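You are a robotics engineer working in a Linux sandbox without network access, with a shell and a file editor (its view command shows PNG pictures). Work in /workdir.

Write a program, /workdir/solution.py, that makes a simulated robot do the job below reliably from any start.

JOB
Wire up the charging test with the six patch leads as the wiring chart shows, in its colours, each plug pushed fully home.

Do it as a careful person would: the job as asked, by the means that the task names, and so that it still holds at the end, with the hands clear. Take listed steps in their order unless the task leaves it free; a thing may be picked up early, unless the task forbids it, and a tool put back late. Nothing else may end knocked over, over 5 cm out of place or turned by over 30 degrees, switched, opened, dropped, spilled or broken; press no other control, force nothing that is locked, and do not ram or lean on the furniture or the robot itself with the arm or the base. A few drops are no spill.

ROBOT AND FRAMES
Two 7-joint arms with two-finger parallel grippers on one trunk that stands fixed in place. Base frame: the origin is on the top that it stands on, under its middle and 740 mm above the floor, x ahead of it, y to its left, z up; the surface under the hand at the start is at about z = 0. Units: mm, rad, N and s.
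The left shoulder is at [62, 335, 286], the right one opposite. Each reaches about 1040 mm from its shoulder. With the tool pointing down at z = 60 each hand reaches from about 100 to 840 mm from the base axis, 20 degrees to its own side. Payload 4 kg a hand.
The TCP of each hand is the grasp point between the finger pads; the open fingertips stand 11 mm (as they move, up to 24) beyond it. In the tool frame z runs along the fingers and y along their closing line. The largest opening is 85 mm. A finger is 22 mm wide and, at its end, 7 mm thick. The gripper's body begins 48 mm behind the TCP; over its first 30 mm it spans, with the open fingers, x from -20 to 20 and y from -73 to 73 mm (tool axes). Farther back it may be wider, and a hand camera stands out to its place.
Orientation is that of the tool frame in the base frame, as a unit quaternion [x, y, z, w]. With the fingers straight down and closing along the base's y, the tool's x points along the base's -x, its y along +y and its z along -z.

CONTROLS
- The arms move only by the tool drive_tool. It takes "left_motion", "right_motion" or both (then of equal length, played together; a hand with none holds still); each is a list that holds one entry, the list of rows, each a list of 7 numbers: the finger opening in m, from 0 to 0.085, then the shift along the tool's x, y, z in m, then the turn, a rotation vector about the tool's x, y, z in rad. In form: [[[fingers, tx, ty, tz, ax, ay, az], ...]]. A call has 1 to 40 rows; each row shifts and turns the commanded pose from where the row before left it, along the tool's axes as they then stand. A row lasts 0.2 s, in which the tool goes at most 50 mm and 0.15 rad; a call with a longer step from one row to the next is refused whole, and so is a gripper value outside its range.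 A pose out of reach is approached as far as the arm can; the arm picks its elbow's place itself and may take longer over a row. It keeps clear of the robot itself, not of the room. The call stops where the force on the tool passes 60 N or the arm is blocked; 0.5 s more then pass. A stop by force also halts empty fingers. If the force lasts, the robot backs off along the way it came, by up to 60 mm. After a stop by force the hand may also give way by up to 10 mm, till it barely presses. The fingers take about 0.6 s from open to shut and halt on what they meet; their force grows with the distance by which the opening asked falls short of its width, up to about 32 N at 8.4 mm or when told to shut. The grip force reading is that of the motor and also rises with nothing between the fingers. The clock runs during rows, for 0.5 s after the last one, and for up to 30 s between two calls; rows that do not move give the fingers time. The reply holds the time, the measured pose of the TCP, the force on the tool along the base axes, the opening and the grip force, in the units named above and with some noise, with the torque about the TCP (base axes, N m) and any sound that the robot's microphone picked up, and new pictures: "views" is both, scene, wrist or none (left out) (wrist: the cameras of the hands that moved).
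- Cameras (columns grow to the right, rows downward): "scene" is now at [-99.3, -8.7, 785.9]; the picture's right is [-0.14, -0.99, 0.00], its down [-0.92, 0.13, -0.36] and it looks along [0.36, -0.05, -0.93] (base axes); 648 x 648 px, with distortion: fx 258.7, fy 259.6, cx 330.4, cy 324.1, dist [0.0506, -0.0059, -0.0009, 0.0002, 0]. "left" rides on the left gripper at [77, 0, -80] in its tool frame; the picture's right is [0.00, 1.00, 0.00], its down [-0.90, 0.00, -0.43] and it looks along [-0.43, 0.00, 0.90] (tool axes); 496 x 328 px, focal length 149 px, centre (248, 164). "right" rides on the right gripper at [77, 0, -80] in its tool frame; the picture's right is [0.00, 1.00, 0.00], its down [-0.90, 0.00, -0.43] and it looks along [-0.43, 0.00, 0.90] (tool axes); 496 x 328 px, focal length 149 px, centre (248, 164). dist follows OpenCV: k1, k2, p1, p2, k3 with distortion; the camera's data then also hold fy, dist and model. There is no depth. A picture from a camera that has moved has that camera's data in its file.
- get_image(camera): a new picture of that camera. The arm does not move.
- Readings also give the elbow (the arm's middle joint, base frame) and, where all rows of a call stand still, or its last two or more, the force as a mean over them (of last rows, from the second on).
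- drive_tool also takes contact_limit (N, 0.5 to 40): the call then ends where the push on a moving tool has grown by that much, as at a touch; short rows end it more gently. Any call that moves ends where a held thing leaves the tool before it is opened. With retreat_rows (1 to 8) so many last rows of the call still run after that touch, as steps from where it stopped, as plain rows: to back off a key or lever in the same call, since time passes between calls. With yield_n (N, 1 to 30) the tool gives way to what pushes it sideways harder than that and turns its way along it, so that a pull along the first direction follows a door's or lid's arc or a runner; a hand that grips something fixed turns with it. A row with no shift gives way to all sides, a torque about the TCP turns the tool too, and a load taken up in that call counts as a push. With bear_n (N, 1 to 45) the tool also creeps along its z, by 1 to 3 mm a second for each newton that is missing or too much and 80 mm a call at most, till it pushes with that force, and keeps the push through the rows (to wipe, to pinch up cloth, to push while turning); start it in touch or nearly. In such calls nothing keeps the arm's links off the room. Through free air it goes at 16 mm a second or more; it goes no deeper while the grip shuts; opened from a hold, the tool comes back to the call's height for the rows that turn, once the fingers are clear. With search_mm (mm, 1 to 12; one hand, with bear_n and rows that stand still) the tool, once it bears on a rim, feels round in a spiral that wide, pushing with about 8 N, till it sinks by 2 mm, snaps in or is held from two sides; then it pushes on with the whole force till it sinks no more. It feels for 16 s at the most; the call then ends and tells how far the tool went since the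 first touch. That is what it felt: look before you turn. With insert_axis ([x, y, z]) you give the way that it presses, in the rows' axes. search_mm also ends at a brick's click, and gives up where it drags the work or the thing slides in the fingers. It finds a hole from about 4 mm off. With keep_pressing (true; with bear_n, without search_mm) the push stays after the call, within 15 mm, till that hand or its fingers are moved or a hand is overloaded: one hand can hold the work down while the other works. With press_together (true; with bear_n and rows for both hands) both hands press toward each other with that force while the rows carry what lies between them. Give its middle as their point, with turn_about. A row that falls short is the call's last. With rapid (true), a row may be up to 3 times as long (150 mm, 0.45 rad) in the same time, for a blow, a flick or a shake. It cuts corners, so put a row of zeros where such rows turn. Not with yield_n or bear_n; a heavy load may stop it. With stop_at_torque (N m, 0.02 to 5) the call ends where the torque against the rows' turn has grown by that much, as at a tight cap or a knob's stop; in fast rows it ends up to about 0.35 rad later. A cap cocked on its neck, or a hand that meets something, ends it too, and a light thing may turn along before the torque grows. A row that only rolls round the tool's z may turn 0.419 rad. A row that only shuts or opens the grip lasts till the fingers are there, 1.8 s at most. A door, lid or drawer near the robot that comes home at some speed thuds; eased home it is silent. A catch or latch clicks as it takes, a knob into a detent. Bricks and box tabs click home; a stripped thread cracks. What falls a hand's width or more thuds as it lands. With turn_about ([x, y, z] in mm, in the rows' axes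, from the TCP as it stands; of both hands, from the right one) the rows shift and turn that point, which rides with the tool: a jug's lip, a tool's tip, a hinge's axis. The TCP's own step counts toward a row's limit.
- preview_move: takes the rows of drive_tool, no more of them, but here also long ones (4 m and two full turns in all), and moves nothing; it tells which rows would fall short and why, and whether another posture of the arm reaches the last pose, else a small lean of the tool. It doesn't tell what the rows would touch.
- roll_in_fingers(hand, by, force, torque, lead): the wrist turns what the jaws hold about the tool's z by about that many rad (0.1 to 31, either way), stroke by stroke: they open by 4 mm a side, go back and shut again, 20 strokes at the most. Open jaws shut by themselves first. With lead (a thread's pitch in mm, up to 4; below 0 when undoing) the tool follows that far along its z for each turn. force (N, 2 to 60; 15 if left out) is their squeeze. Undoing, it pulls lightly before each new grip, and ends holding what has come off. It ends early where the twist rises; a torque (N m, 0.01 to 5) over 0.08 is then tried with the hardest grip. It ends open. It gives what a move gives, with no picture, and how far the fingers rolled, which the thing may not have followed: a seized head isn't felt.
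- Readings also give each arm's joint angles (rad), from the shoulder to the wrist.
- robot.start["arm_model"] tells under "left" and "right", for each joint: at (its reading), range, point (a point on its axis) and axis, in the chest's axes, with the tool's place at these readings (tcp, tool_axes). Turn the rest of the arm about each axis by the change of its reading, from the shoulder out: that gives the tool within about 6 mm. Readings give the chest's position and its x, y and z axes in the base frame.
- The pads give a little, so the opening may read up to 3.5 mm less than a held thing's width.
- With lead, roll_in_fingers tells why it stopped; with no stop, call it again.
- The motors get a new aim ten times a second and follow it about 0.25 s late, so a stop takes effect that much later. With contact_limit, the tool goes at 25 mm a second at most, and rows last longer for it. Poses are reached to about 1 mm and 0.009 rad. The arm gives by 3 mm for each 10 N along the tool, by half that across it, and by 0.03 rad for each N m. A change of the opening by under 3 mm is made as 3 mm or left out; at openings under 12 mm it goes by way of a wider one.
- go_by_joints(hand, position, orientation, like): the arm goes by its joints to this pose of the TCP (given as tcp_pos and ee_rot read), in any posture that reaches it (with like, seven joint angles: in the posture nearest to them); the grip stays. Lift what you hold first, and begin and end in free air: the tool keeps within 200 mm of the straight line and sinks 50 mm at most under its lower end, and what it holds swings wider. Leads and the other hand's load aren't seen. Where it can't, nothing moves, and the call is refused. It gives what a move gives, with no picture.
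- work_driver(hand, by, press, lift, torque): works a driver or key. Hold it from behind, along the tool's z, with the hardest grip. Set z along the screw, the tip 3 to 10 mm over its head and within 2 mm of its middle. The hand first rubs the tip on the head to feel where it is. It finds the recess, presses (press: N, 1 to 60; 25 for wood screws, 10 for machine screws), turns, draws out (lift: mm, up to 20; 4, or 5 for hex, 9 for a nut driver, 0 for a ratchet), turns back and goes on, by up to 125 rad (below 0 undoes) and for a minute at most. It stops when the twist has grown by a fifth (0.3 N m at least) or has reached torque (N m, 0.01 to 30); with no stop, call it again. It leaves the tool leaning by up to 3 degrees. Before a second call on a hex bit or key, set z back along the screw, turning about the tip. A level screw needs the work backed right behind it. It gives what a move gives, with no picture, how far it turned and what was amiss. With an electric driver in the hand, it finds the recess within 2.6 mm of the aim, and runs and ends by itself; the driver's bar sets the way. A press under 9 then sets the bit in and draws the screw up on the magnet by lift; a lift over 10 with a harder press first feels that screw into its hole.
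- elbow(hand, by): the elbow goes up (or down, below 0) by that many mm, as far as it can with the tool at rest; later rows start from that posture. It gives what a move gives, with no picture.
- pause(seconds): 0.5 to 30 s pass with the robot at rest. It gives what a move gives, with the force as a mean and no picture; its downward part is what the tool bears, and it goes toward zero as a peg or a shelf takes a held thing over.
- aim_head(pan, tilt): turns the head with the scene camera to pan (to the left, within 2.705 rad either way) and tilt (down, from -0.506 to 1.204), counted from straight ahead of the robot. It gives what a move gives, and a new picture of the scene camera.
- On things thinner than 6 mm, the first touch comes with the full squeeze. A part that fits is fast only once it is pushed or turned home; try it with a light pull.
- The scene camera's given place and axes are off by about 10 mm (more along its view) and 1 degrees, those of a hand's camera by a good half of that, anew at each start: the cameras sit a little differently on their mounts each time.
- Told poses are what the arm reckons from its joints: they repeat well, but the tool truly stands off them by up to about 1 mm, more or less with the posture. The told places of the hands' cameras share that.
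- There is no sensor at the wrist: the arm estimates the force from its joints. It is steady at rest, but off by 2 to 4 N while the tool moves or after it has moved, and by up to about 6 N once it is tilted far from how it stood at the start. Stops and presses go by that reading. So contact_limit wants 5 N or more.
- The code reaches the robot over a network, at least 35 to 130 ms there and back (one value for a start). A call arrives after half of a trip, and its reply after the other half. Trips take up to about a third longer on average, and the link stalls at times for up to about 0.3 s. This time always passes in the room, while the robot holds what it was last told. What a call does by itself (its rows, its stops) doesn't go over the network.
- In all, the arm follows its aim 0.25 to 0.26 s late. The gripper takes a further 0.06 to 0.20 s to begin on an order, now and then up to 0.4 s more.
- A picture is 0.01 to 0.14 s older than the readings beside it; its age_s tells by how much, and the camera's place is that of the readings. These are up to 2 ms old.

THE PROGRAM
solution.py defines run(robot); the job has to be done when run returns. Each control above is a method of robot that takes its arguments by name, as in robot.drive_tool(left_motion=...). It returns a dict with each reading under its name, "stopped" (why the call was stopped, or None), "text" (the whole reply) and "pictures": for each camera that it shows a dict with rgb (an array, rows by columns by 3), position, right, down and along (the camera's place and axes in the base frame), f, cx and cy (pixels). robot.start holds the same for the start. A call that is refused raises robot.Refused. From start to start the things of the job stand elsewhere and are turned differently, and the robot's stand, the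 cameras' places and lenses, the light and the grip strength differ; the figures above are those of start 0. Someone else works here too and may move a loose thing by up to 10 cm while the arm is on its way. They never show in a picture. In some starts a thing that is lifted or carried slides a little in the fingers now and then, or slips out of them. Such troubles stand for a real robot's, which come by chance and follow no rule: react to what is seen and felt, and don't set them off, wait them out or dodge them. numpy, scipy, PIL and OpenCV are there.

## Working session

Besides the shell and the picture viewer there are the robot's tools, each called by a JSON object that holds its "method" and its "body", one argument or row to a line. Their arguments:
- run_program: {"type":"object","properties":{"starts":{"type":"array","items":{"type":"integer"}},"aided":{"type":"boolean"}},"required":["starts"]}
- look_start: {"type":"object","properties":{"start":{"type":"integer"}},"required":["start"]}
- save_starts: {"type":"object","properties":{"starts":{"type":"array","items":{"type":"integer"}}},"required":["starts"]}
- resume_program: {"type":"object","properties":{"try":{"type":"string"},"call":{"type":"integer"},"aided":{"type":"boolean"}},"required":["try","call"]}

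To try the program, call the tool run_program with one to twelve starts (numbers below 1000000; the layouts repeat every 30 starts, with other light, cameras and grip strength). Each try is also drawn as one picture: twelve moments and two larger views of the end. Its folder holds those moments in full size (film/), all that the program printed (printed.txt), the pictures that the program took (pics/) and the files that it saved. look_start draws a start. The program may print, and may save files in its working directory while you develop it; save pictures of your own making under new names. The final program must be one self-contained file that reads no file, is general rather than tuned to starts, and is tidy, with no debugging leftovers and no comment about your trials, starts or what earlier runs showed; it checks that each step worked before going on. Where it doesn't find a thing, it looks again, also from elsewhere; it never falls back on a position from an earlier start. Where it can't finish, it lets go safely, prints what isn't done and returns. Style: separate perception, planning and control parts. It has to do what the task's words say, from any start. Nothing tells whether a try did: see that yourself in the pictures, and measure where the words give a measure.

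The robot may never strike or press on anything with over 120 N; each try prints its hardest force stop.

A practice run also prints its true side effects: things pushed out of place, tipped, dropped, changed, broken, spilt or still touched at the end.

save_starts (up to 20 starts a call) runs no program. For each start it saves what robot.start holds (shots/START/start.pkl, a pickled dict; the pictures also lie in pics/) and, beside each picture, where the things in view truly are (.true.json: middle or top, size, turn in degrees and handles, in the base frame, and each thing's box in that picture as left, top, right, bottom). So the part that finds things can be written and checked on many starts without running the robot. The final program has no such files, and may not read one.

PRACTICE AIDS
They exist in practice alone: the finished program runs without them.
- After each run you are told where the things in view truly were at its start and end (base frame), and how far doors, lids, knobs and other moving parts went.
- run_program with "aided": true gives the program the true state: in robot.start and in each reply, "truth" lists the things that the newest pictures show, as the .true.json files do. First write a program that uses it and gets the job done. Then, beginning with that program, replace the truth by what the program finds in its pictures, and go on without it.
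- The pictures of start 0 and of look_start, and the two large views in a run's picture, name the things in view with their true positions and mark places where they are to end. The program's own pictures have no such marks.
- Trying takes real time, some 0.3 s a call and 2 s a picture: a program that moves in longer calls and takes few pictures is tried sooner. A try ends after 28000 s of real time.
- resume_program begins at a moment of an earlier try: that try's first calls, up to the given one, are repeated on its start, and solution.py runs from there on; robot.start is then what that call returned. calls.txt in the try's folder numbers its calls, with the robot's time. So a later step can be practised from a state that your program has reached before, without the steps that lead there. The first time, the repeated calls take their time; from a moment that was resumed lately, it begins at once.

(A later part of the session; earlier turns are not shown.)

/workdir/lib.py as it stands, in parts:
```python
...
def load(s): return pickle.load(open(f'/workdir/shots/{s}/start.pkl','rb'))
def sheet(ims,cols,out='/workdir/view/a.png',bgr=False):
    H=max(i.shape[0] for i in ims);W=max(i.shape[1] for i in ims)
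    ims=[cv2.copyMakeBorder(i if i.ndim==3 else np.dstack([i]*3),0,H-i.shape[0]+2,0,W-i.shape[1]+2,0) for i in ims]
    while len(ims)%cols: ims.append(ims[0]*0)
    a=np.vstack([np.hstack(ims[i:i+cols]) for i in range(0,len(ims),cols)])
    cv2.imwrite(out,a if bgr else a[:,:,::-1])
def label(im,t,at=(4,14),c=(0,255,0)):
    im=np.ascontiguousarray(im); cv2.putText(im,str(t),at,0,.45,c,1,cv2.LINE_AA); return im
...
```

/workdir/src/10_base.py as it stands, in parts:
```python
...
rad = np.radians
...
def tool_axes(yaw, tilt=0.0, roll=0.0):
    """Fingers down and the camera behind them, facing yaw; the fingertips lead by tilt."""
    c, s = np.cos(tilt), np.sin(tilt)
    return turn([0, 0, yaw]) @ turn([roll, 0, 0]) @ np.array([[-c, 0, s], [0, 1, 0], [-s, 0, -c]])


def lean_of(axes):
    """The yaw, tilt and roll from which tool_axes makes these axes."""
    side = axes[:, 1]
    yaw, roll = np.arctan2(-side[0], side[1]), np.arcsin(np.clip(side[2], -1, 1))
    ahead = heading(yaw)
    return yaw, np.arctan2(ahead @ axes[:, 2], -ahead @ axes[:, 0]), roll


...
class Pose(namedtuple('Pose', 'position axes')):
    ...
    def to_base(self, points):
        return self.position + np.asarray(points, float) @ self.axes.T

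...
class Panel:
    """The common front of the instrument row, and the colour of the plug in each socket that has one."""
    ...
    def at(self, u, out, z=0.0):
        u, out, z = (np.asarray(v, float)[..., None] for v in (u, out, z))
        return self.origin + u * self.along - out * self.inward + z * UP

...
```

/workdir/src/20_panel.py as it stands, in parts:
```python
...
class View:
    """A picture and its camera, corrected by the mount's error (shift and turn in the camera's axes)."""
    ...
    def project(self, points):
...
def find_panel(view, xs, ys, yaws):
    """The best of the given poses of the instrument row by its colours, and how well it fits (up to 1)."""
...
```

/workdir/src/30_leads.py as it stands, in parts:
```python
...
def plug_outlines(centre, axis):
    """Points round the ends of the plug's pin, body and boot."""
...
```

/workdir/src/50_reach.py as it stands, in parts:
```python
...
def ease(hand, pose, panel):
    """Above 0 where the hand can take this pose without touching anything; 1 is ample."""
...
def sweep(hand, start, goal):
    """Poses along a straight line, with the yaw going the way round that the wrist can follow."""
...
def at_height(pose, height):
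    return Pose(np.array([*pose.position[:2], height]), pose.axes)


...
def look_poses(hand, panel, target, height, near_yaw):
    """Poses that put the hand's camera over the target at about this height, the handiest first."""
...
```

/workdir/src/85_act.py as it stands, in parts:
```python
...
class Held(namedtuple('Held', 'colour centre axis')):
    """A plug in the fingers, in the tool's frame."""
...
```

View /workdir/view/a.png

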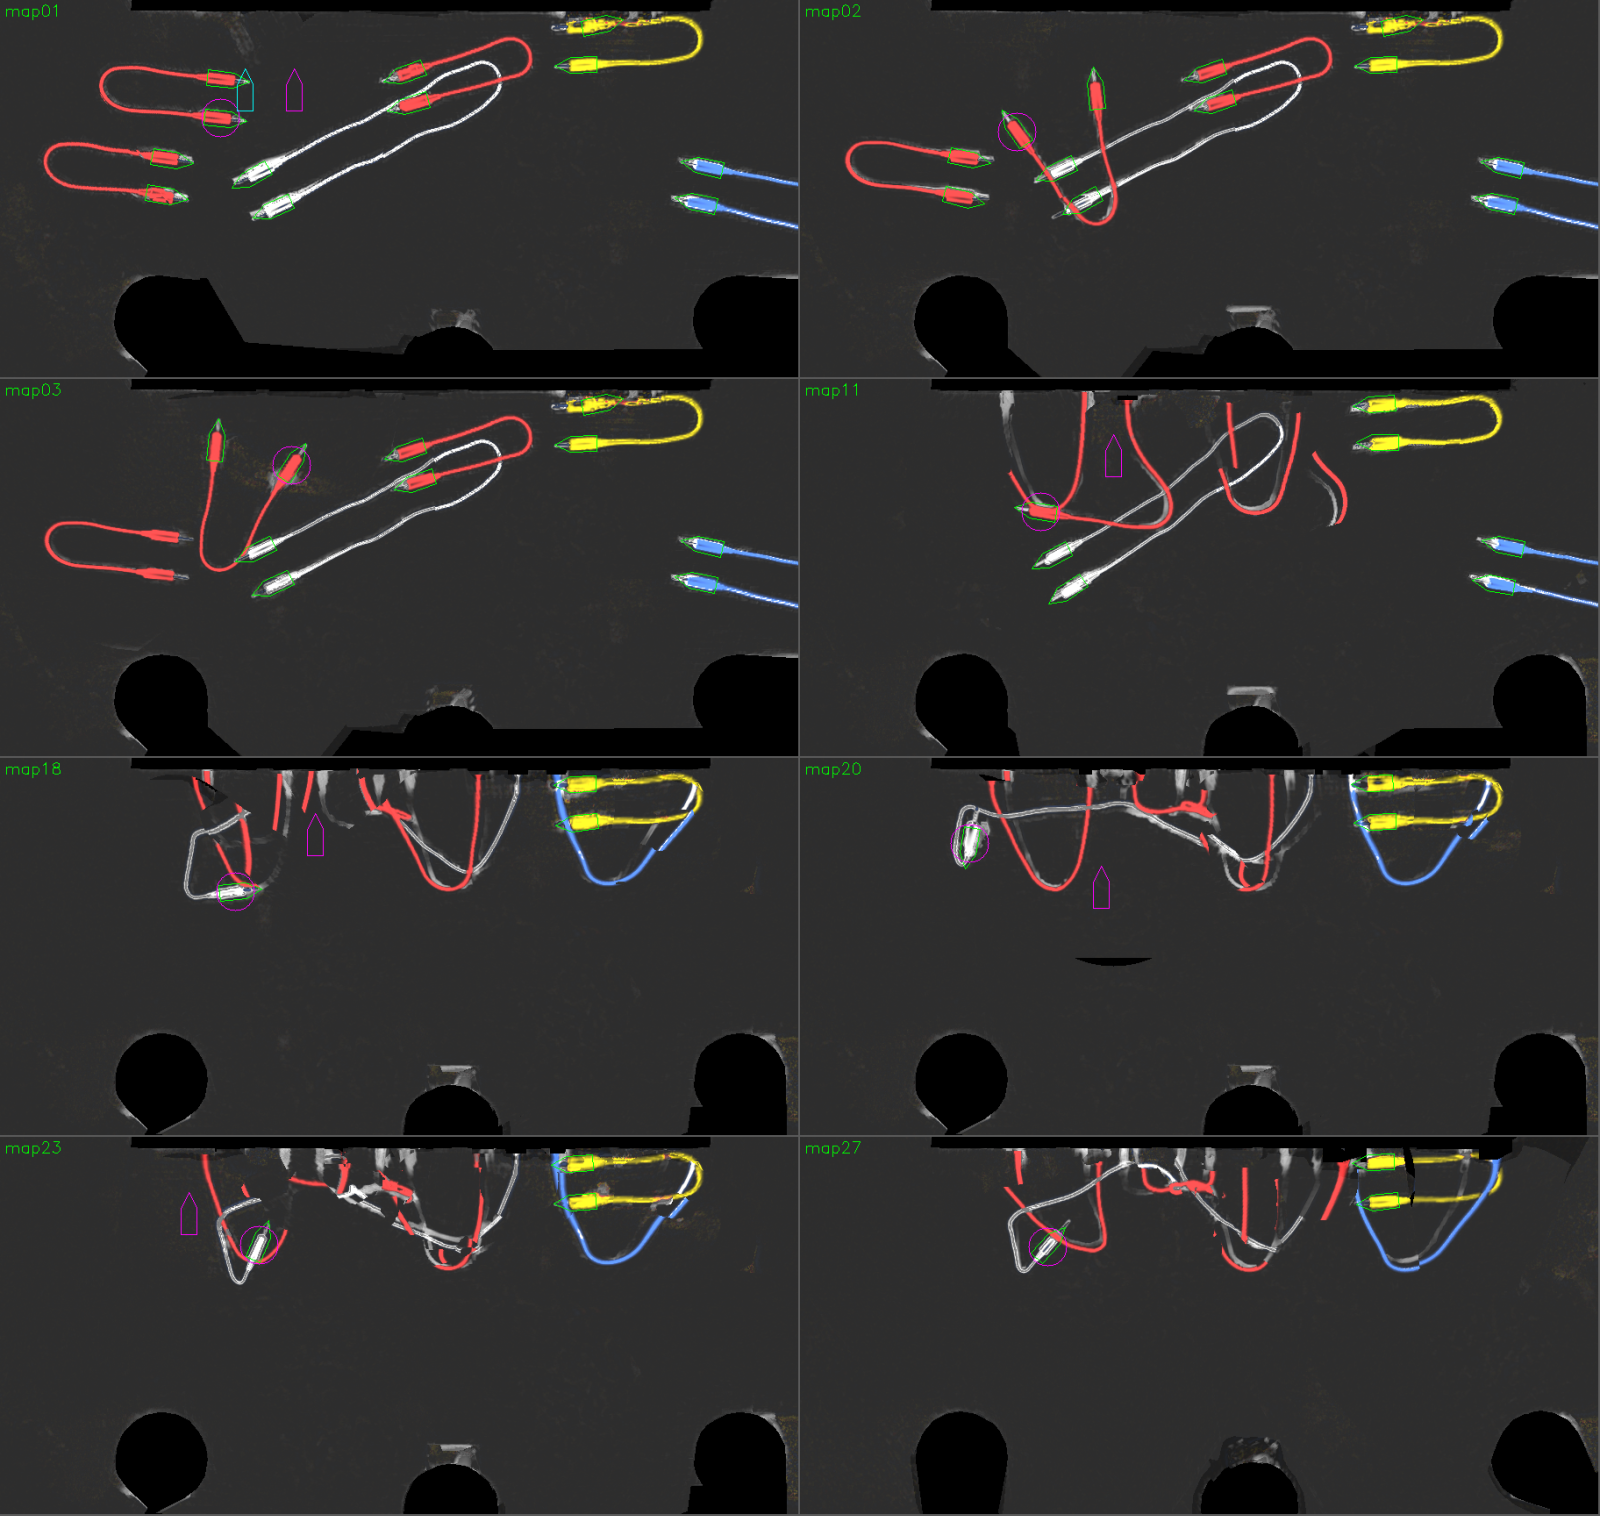

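View /workdir/view/b.png

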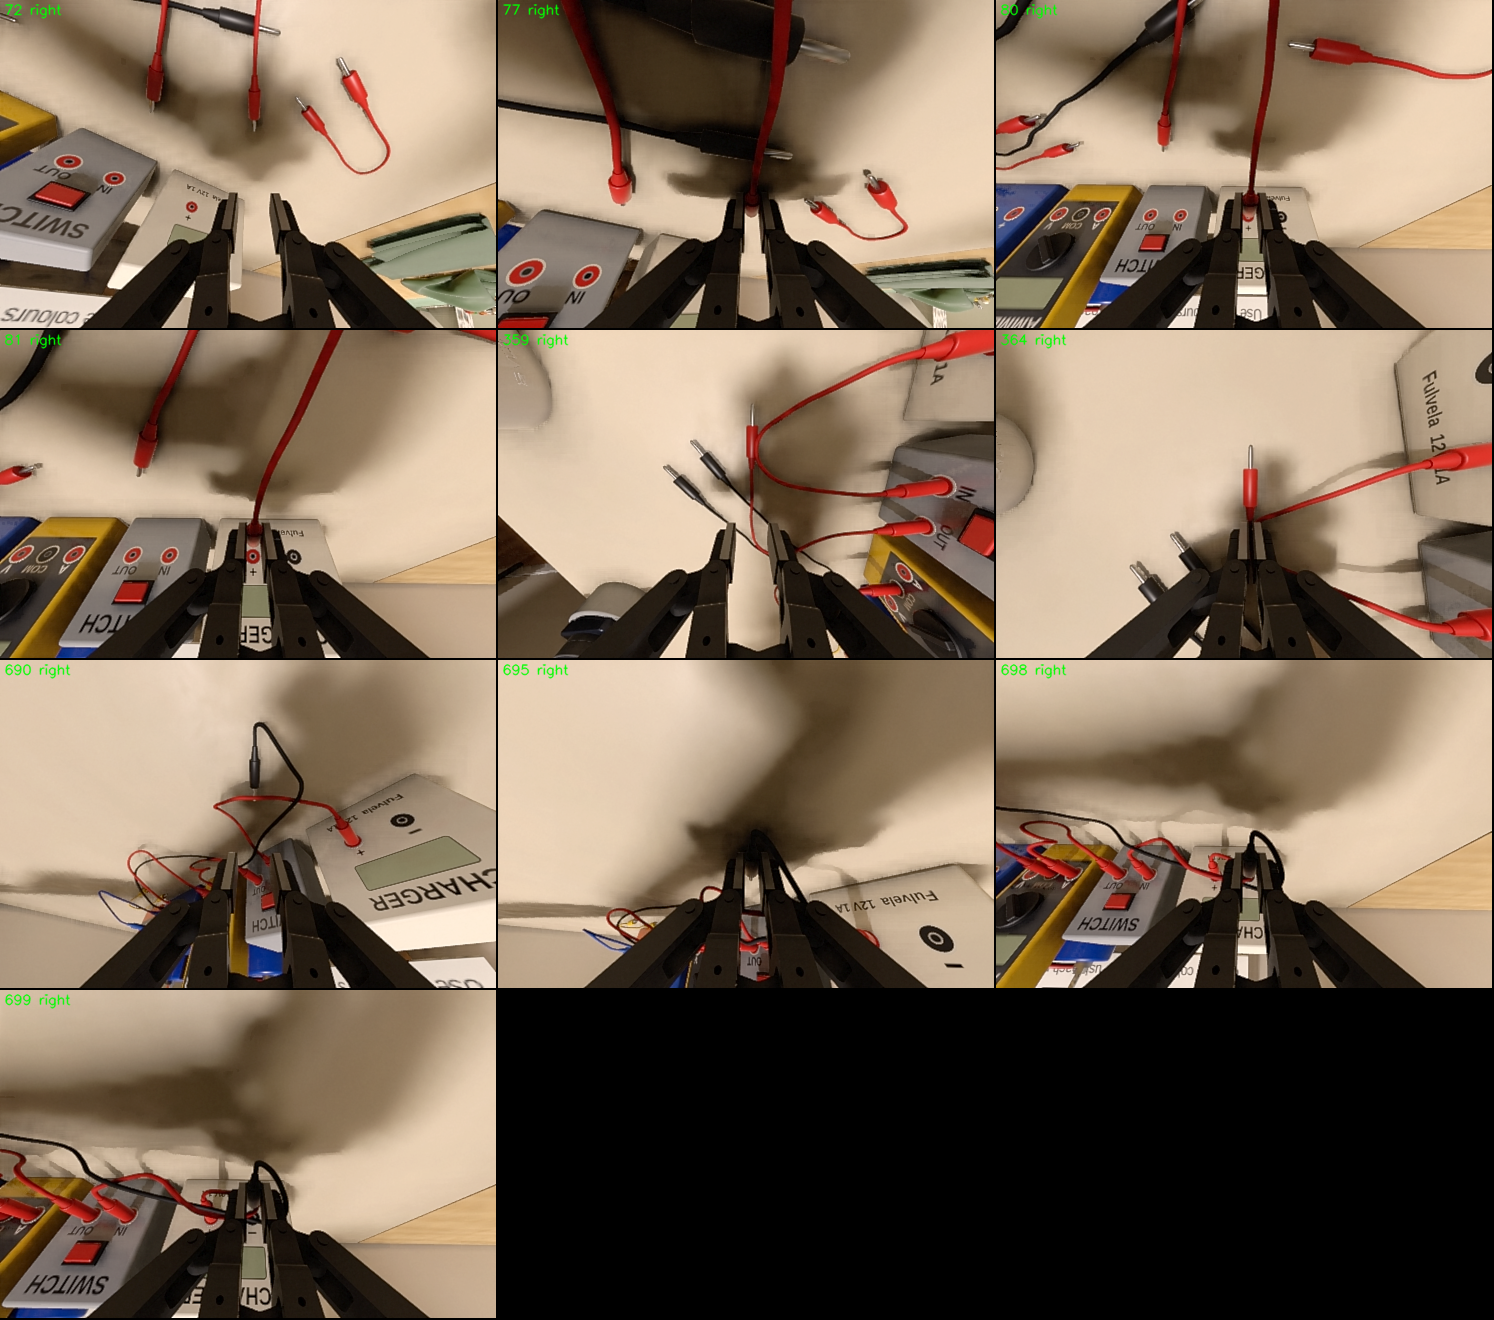

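```bash
cd /workdir && awk -F'[][ ]' '($2>77&&$2<140)||($2>246&&$2<273)||($2>695&&$2<730)' runs/015_start17/notes.txt | grep probe | cut -c1-100 | head -48; cat > t.py <<'E'
from lib import *
ims=[]
d='015_start17'
L=pickle.load(open(f'runs/{d}/log.pkl','rb'))
log={n:(k,a,h,r) for n,k,a,h,r in L['log']}
for _,n,hand,held in L['data']:
    if n not in (77,155,695): continue
    for m in [m for m in range(n,n+7) if m in log and hand in log[m][3].get('pictures',{})]:
        v=View(log[m][3]['pictures'][hand],L['mounts'][hand]); r=log[m][3]
        P=Pose(np.array(r[hand+'_tcp_pos']),Rotation.from_quat(r[hand+'_ee_rot']).as_matrix())
        H=Held(*held); c=v.project(P.to_base(H.centre)).round().astype(int)
        k=6; im=cv2.resize(v.rgb[c[1]-45:c[1]+35,c[0]-14:c[0]+14],None,fx=k,fy=k,interpolation=cv2.INTER_CUBIC)
        im=(255*(im/255.)**0.6).astype('u1')
        for o in plug_outlines(P.to_base(H.centre),P.axes@H.axis):
            q=(v.project(o)-[c[0]-14,c[1]-45]+.5)*k-.5
            for p in cv2.convexHull(q.astype(np.float32))[::1,0]: cv2.circle(im,(int(p[0]),int(p[1])),1,(0,255,0),-1)
        ims.append(label(im,m))
sheet(ims,9)
E
python3 t.py
```

```text
[84 195]    probe [0 0] 3 0.17 [-1.4  -0.65] [-4.1  0.5 -1.5]
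[87 198]    probe [0.  1.9] 3 1.49 [-0.62  2.4 ] [-3.4 -0.3 -0.2]
[90 201]    probe [ 0.  -1.9] 3 0.21 [-0.9  -2.07] [-4.   0.1 -0.4]
[93 205]    probe [-1.6 -1. ] 3 0.21 [-2.6  -1.47] [-3.5  1.   1.2]
[96 208]    probe [1.6 1. ] 3 0.85 [0.12 1.52] [-2.6 -0.6  1.4]
[99 212]    probe [-1.6  1. ] 3 0.21 [-2.3   0.83] [-4.   0.1  1.1]
[102 215]    probe [ 1.6 -0.9] 3 0.21 [ 0.8  -1.57] [-5.   0.4  0.6]
[105 218]    probe [0.  3.7] 3 2.39 [-0.12  2.9 ] [-1.2  0.6 -0.7]
[106 220]    probe [0.  3.7] 6 3.85 [-0.22  3.12] [-4.1 -0.5 -0.1]
[109 223]    probe [ 0.  -3.7] 3 0.01 [-0.56 -3.87] [-4.3 -0.9 -0.1]
[112 227]    probe [-1.8 -3.2] 3 0.01 [-2.36 -3.67] [-4.9  0.1  1. ]
[115 230]    probe [1.8 3.2] 3 0.95 [0.89 3.12] [-2.5  1.8  0.3]
[118 234]    probe [ 1.8 -3.2] 3 -0.09 [ 1.28 -3.37] [-4.7 -0.4  0.1]
[121 237]    probe [-1.9  3.2] 3 1.25 [-1.79  2.82] [-3.1 -0.6  0.4]
[124 241]    probe [-3.2 -1.9] 3 0.13 [-3.56 -2.12] [-4.5  0.3  0.7]
[127 244]    probe [3.2 1.9] 3 0.09 [3.  2.3] [-4.   0.9  0.8]
[130 248]    probe [-3.2  1.9] 3 0.19 [-2.78  1.9 ] [-4.8 -0.1  0.8]
[133 251]    probe [ 3.2 -1.8] 3 -0.05 [ 2.36 -1.98] [-3.9  0.2  0.1]
[136 255]    probe [-3.7 -0. ] 3 0.22 [-4.23 -1.15] [-4.   1.  -1.2]
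[139 258]    probe [3.7 0. ] 3 0.07 [ 3.6  -0.75] [-6.   0.1  1.1]
[253 476]    probe [0 0] 3 2.8 [-0.05  0.14] [0.4 2.5 0. ]
[254 477]    probe [0 0] 6 4.02 [-0.3   0.07] [-2.2  3.3  0.6]
[257 480]    probe [0.  1.9] 3 0.64 [-0.22  0.9 ] [-2.8  1.6 -2.8]
[260 484]    probe [ 0.  -1.9] 3 -0.62 [ 0.28 -2.32] [-6.6  2.4  0.8]
[263 488]    probe [-1.6 -1. ] 3 2.2 [-0.75 -0.06] [-0.1  1.6  1. ]
[264 489]    probe [-1.6 -1. ] 6 3.76 [-0.52 -0.25] [-1.9  0.4  1.2]
[267 492]    probe [1.6 1. ] 3 -0.92 [2.63 0.28] [-4.4  1.   0. ]
[270 496]    probe [-1.6  1. ] 3 1.88 [-0.77 -0.02] [-0.9  0.  -1.5]
[271 497]    probe [-1.6  1. ] 6 4.22 [-0.82 -0.03] [-2.9  0.6 -0.5]
[702 1253]    probe [0 0] 3 3.12 [-0.3   0.25] [-2.8 -0.8 -2.4]
[703 1254]    probe [0 0] 6 4.07 [-0.45  0.15] [-4.4 -1.7 -2.4]
[706 1258]    probe [0.  1.9] 3 0.55 [-0.27  1.2 ] [-5.9 -1.5 -3.2]
[709 1261]    probe [ 0.  -1.9] 3 0.33 [-0.47 -1.03] [-4.8 -2.2 -0.5]
[712 1264]    probe [-1.6 -1. ] 3 0.13 [-1.79 -0.93] [-4.1 -2.5 -1. ]
[715 1268]    probe [1.6 1. ] 3 0.09 [0.84 0.38] [-3.3  1.3 -2.9]
[718 1271]    probe [-1.6  1. ] 3 2.13 [-0.76 -0.13] [-2.8 -1.8 -2.2]
[719 1272]    probe [-1.6  1. ] 6 4.09 [-0.8  -0.12] [-4.  -2.4 -2. ]
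[722 1276]    probe [ 1.6 -0.9] 3 0.23 [ 0.5  -0.73] [-3.1  0.5 -0.4]
[725 1279]    probe [0.  3.7] 3 -0.65 [-0.17  3.2 ] [-5.6 -2.2  0.1]
[728 1282]    probe [ 0.  -3.7] 3 -0.61 [-0.07 -4.32] [-5.5 -2.2 -0.1]
```

View /workdir/view/a.png

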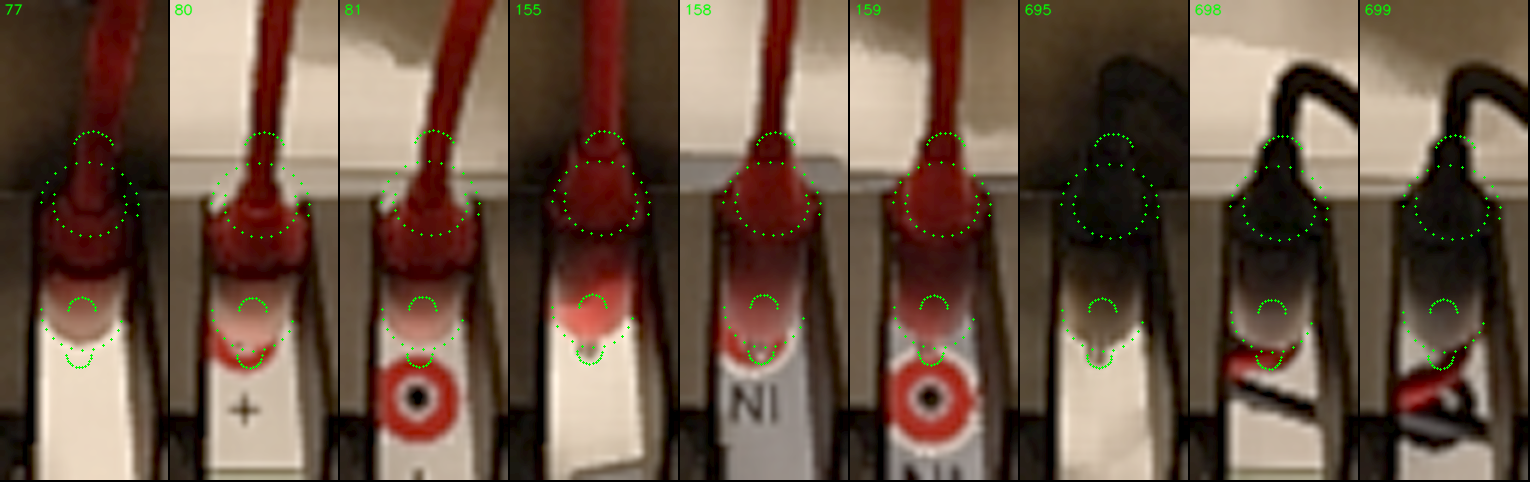

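```bash
cd /workdir && cat > t.py <<'E'
from lib import *
ims=[];ALL={}
for s in range(30):
    things={}
    for f in glob.glob(f'shots/{s}/pics/*.true.json')+glob.glob(f'shots/{s}/*.true.json'):
        J=json.load(open(f)); J=J if isinstance(J,list) else J.get('things',J)
        for t in J:
            p=t.get('middle') or t.get('top')
            things[(t['name'],tuple(np.round(p)))]=t
    ALL[s]=things
print([k for k in ALL[3]]); print(list(ALL[3].values())[0])
pickle.dump(ALL,open('truth30.pkl','wb'))
E
python3 t.py
```

```text
AttributeError: 'NoneType' object has no attribute 'rint'

The above exception was the direct cause of the following exception:

Traceback (most recent call last):
  File "/workdir/t.py", line 9, in <module>
    things[(t['name'],tuple(np.round(p)))]=t
                            ~~~~~~~~^^^
TypeError: loop of ufunc does not support argument 0 of type NoneType which has no callable rint method
```

```bash
cd /workdir && f=$(ls shots/3/pics/*scene*.true.json); python3 -c "
import json;J=json.load(open('$f'));print(type(J));print(json.dumps(J)[:700]); print([t['name'] for t in (J if isinstance(J,list) else J['things'])])"; ls shots/3 shots/3/pics
```

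```text
<class 'dict'>
{"time_s": 0.0, "things": [{"name": "red patch lead", "centre": [69.0, 224.0, 3.0], "corners": [[121.0, 187.0, 6.0], [54.0, 271.0, 2.0], [33.0, 253.0, 2.0], [85.0, 162.0, 6.0]], "top_z": 6.0, "box": [214, 388, 249, 429]}, {"name": "red banana plug", "centre": [101.0, 139.0, 6.0], "size": [12.0, 12.0, 60.0], "yaw": 52.0, "tilt": 90, "foot_top_z": [0.0, 12.0], "box": [248, 379, 261, 397]}, {"name": "red banana plug", "centre": [137.0, 164.0, 6.0], "size": [12.0, 12.0, 60.0], "yaw": -160.0, "tilt": 90, "foot_top_z": [0.0, 12.0], "box": [236, 371, 250, 389]}, {"name": "red patch lead", "centre": [246.0, 204.0, 3.0], "corners": [[292.0, 159.0, 6.0], [239.0, 252.0, 2.0], [215.0, 238.0, 2.0], [252.
['red patch lead', 'red banana plug', 'red banana plug', 'red patch lead', 'red banana plug', 'red banana plug', 'red patch lead', 'red banana plug', 'red banana plug', 'black patch lead', 'black banana plug', 'black banana plug', 'yellow patch lead', 'yellow banana plug', 'yellow banana plug', 'blue patch lead']
shots/3:
pics
start.pkl

shots/3/pics:
000_left.json
000_left.png
000_left.true.json
000_right.json
000_right.png
000_right.true.json
000_scene.json
000_scene.png
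000_scene.true.json
```

```bash
cd /workdir && cat > t.py <<'E'
from lib import *
ims=[];ALL={}
C={'red':(255,60,60),'yel':(255,230,0),'blu':(80,140,255),'bla':(255,255,255)}
for s in range(30):
    things={}
    for f in glob.glob(f'shots/{s}/pics/*.true.json'):
        for t in json.load(open(f))['things']:
            if 'centre' in t: things[(t['name'],tuple(t['centre']))]=t
    panel,fit=find_panel(View(load(s)['pictures']['scene']),np.arange(280,560,5),np.arange(40,460,5),[0.])
    o=np.round((panel.values[:2]-[417.5,215])/50)*50+[417.5,215]; panel=Panel(*o,0)
    ALL[s]=(o,list(things.values()))
    k=.28; im=np.full((135,320,3),30,'u1')
    px=lambda p:np.round(np.stack([(520-np.asarray(p)[...,1])*k,(o[0]+10-np.asarray(p)[...,0])*k],-1)).astype(np.int32)
    cv2.fillPoly(im,[px(panel.at([-35,617,617,-35],[0,0,165,165]))],(60,60,60))
    cv2.polylines(im,[px(panel.at([860,860],[0,500]))],False,(150,150,150))
    for c in ([0,0],[60,330],[60,-330]): cv2.circle(im,tuple(px(c).tolist()),int(48*k),(130,130,130),-1)
    for (n,c),t in things.items():
        if n[:3] in C:
            if 'plug' in n: cv2.circle(im,tuple(px(c).tolist()),3,C[n[:3]],-1)
            elif 'corners' in t: cv2.polylines(im,[px(t['corners'])],False,C[n[:3]],1,cv2.LINE_AA)
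    ims.append(label(im,'%d %s'%(s,o),(2,130)))
sheet(ims,5)
pickle.dump(ALL,open('truth30.pkl','wb'))
E
python3 t.py
```

```text
(no output)
```

View /workdir/view/a.png

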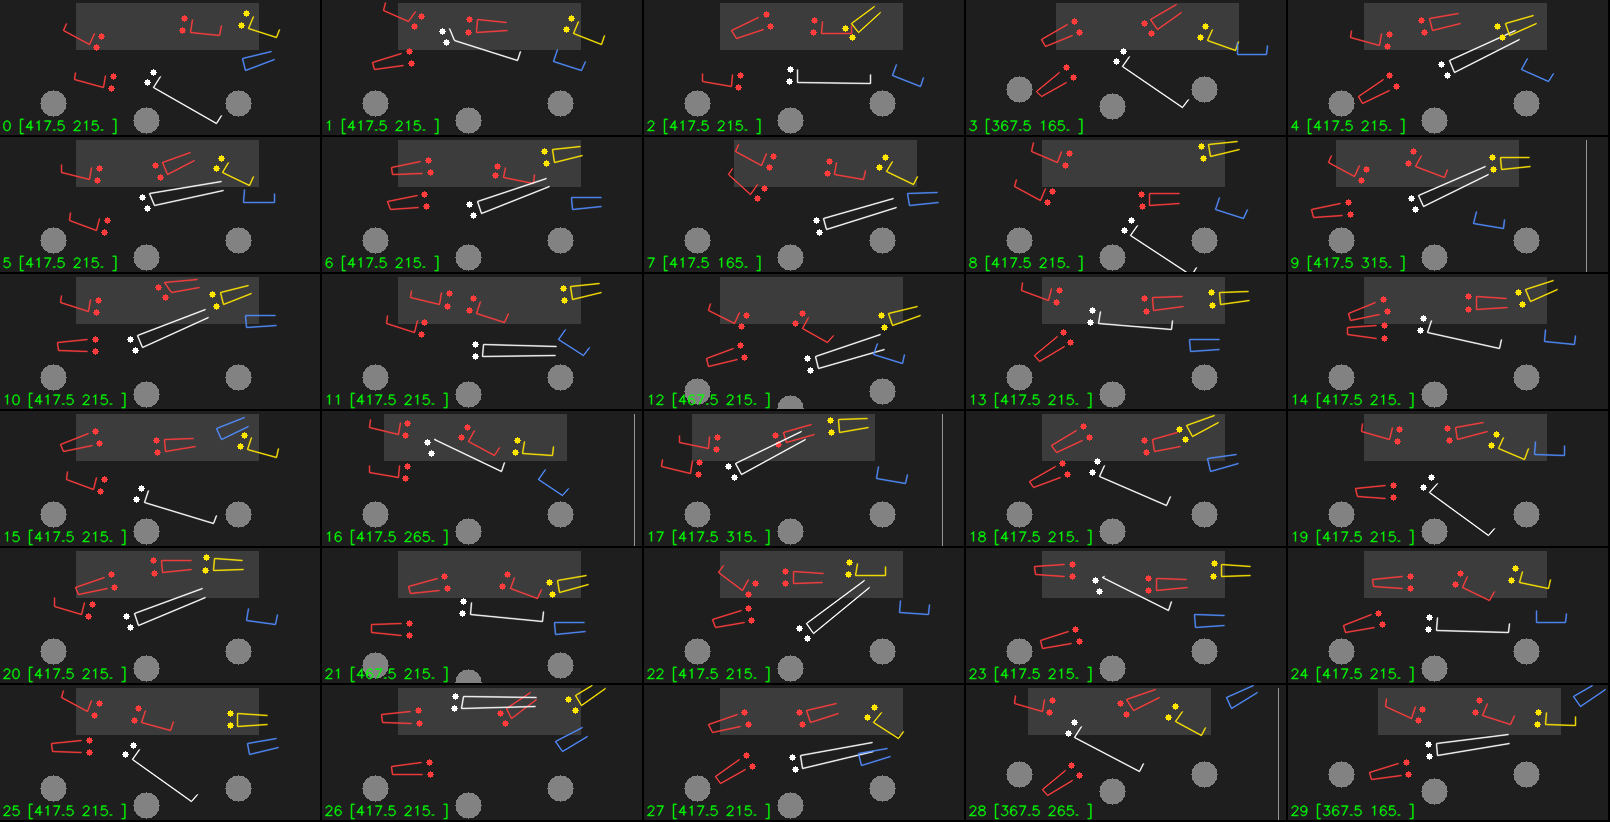

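```bash
cd /workdir && cat > t.py <<'E'
from lib import *
L=pickle.load(open('runs/015_start17/log.pkl','rb'))
import collections
c=collections.Counter()
for n,k,a,h,r in L['log']:
    for l in r['text'].split('\n'):
        if 'heard' in l: c[l[:60]]+=1
    if n==165: print([x for x in r if not x.startswith(('left','right'))], r.get('heard'))
print(c)
panel=Panel(*L['panel'])
start=Pose(np.array([300.,0,275]),tool_axes(rad(-20)))
for target in ([100,-450,0],[130,-440,0]):
  for p in look_poses('right',panel,np.array(target,float),240,0)[:4]:
    print(p.position,np.degrees(lean_of(p.axes)),ease('right',p,panel))
    way=sweep('right',start,at_height(p,max(275,p.position[2])))
    print('   ',np.array([ease('right',q,panel) for q in way]))
E
python3 t.py
```

```text
['stopped', 'text', 'time_s', 'chest position', 'chest axes', 'head pan, tilt', 'heard', 'stopped in row 13 (right hand)', 'pictures'] snap
Counter({'heard: snap': 10})
[ 159.18 -450.    260.  ] [-0.  0.  0.] 0.8233307757110868
    [ 1.    1.    1.    1.    1.    1.    1.    1.    1.    1.    1.    1.    1.    1.    1.    1.    0.96  0.68  0.41  0.15 -0.1  -0.33 -0.54 -0.74 -0.91 -1.05 -1.15 -1.22
 -1.24 -1.22 -1.14 -1.   -0.8  -0.55 -0.23  0.14  0.55  0.85  0.86  0.86  0.88  0.89  0.91  0.93  0.96  0.99]
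[ 161.8 -450.   210. ] [-0.  0.  0.] 0.28897662688492076
    [ 1.    1.    1.    1.    1.    1.    1.    1.    1.    1.    1.    1.    1.    1.    1.    1.    0.96  0.69  0.42  0.16 -0.08 -0.31 -0.53 -0.72 -0.89 -1.03 -1.13 -1.2
 -1.22 -1.2  -1.12 -0.99 -0.8  -0.55 -0.24  0.11  0.51  0.86  0.87  0.87  0.89  0.9   0.92  0.94  0.97  1.  ]
[  84.61 -450.    282.66] [-0. 15.  0.] 0.5965700540749889
    [ 1.    1.    1.    1.    1.    1.    1.    1.    1.    1.    1.    1.    1.    1.    1.    1.    1.    1.    0.69  0.34 -0.01 -0.33 -0.63 -0.88 -1.07 -1.18 -1.19 -1.06
 -0.76 -0.28 -0.26 -0.61 -0.9  -1.15 -1.34 -1.48 -1.54 -1.52 -1.41 -1.21 -0.91 -0.52 -0.08  0.24  0.4   0.6 ]
[ 151.25 -420.41  260.  ] [30.  0.  0.] 0.27257816976364496
    [ 1.    1.    1.    1.    1.    1.    1.    1.    1.    1.    1.    1.    1.    1.    1.    1.    0.79  0.5   0.22 -0.05 -0.31 -0.55 -0.77 -0.97 -1.14 -1.27 -1.36 -1.41
 -1.39 -1.31 -1.16 -0.93 -0.62 -0.23  0.23  0.53  0.44  0.4   0.42  0.49  0.62  0.82]
[ 189.18 -440.    260.  ] [-0.  0.  0.] 0.9126970677755182
    [ 1.    1.    1.    1.    1.    1.    1.    1.    1.    1.    1.    1.    1.    1.    1.    1.    1.    0.88  0.62  0.38  0.15 -0.07 -0.28 -0.46 -0.63 -0.77 -0.88 -0.96
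 -1.02 -1.03 -1.01 -0.94 -0.83 -0.69 -0.5  -0.27 -0.02  0.27  0.57  0.65  0.69  0.94  1.    1.    1.    1.  ]
[ 191.8 -440.   210. ] [-0.  0.  0.] 0.3937402486848338
    [ 1.    1.    1.    1.    1.    1.    1.    1.    1.    1.    1.    1.    1.    1.    1.    1.    1.    0.89  0.63  0.39  0.16 -0.06 -0.26 -0.45 -0.61 -0.75 -0.86 -0.94
 -1.   -1.01 -0.99 -0.93 -0.82 -0.68 -0.5  -0.28 -0.03  0.24  0.53  0.64  0.67  0.91  1.    1.    1.    1.  ]
[ 181.25 -410.41  260.  ] [30.  0.  0.] 0.7620966456085743
    [ 1.    1.    1.    1.    1.    1.    1.    1.    1.    1.    1.    1.    1.    1.    1.    1.    0.99  0.72  0.46  0.2  -0.04 -0.26 -0.47 -0.66 -0.82 -0.96 -1.06 -1.13
 -1.16 -1.14 -1.07 -0.95 -0.78 -0.56 -0.28  0.04  0.39  0.77  0.9   0.86  0.92  0.93]
[ 183.52 -409.1   210.  ] [30.  0.  0.] 0.21486769428169517
    [ 1.    1.    1.    1.    1.    1.    1.    1.    1.    1.    1.    1.    1.    1.    1.    1.    1.    0.74  0.48  0.23 -0.01 -0.24 -0.45 -0.63 -0.8  -0.93 -1.04 -1.11
 -1.14 -1.13 -1.07 -0.96 -0.79 -0.58 -0.32 -0.02  0.32  0.69  0.91  0.83  0.93  0.94]
```

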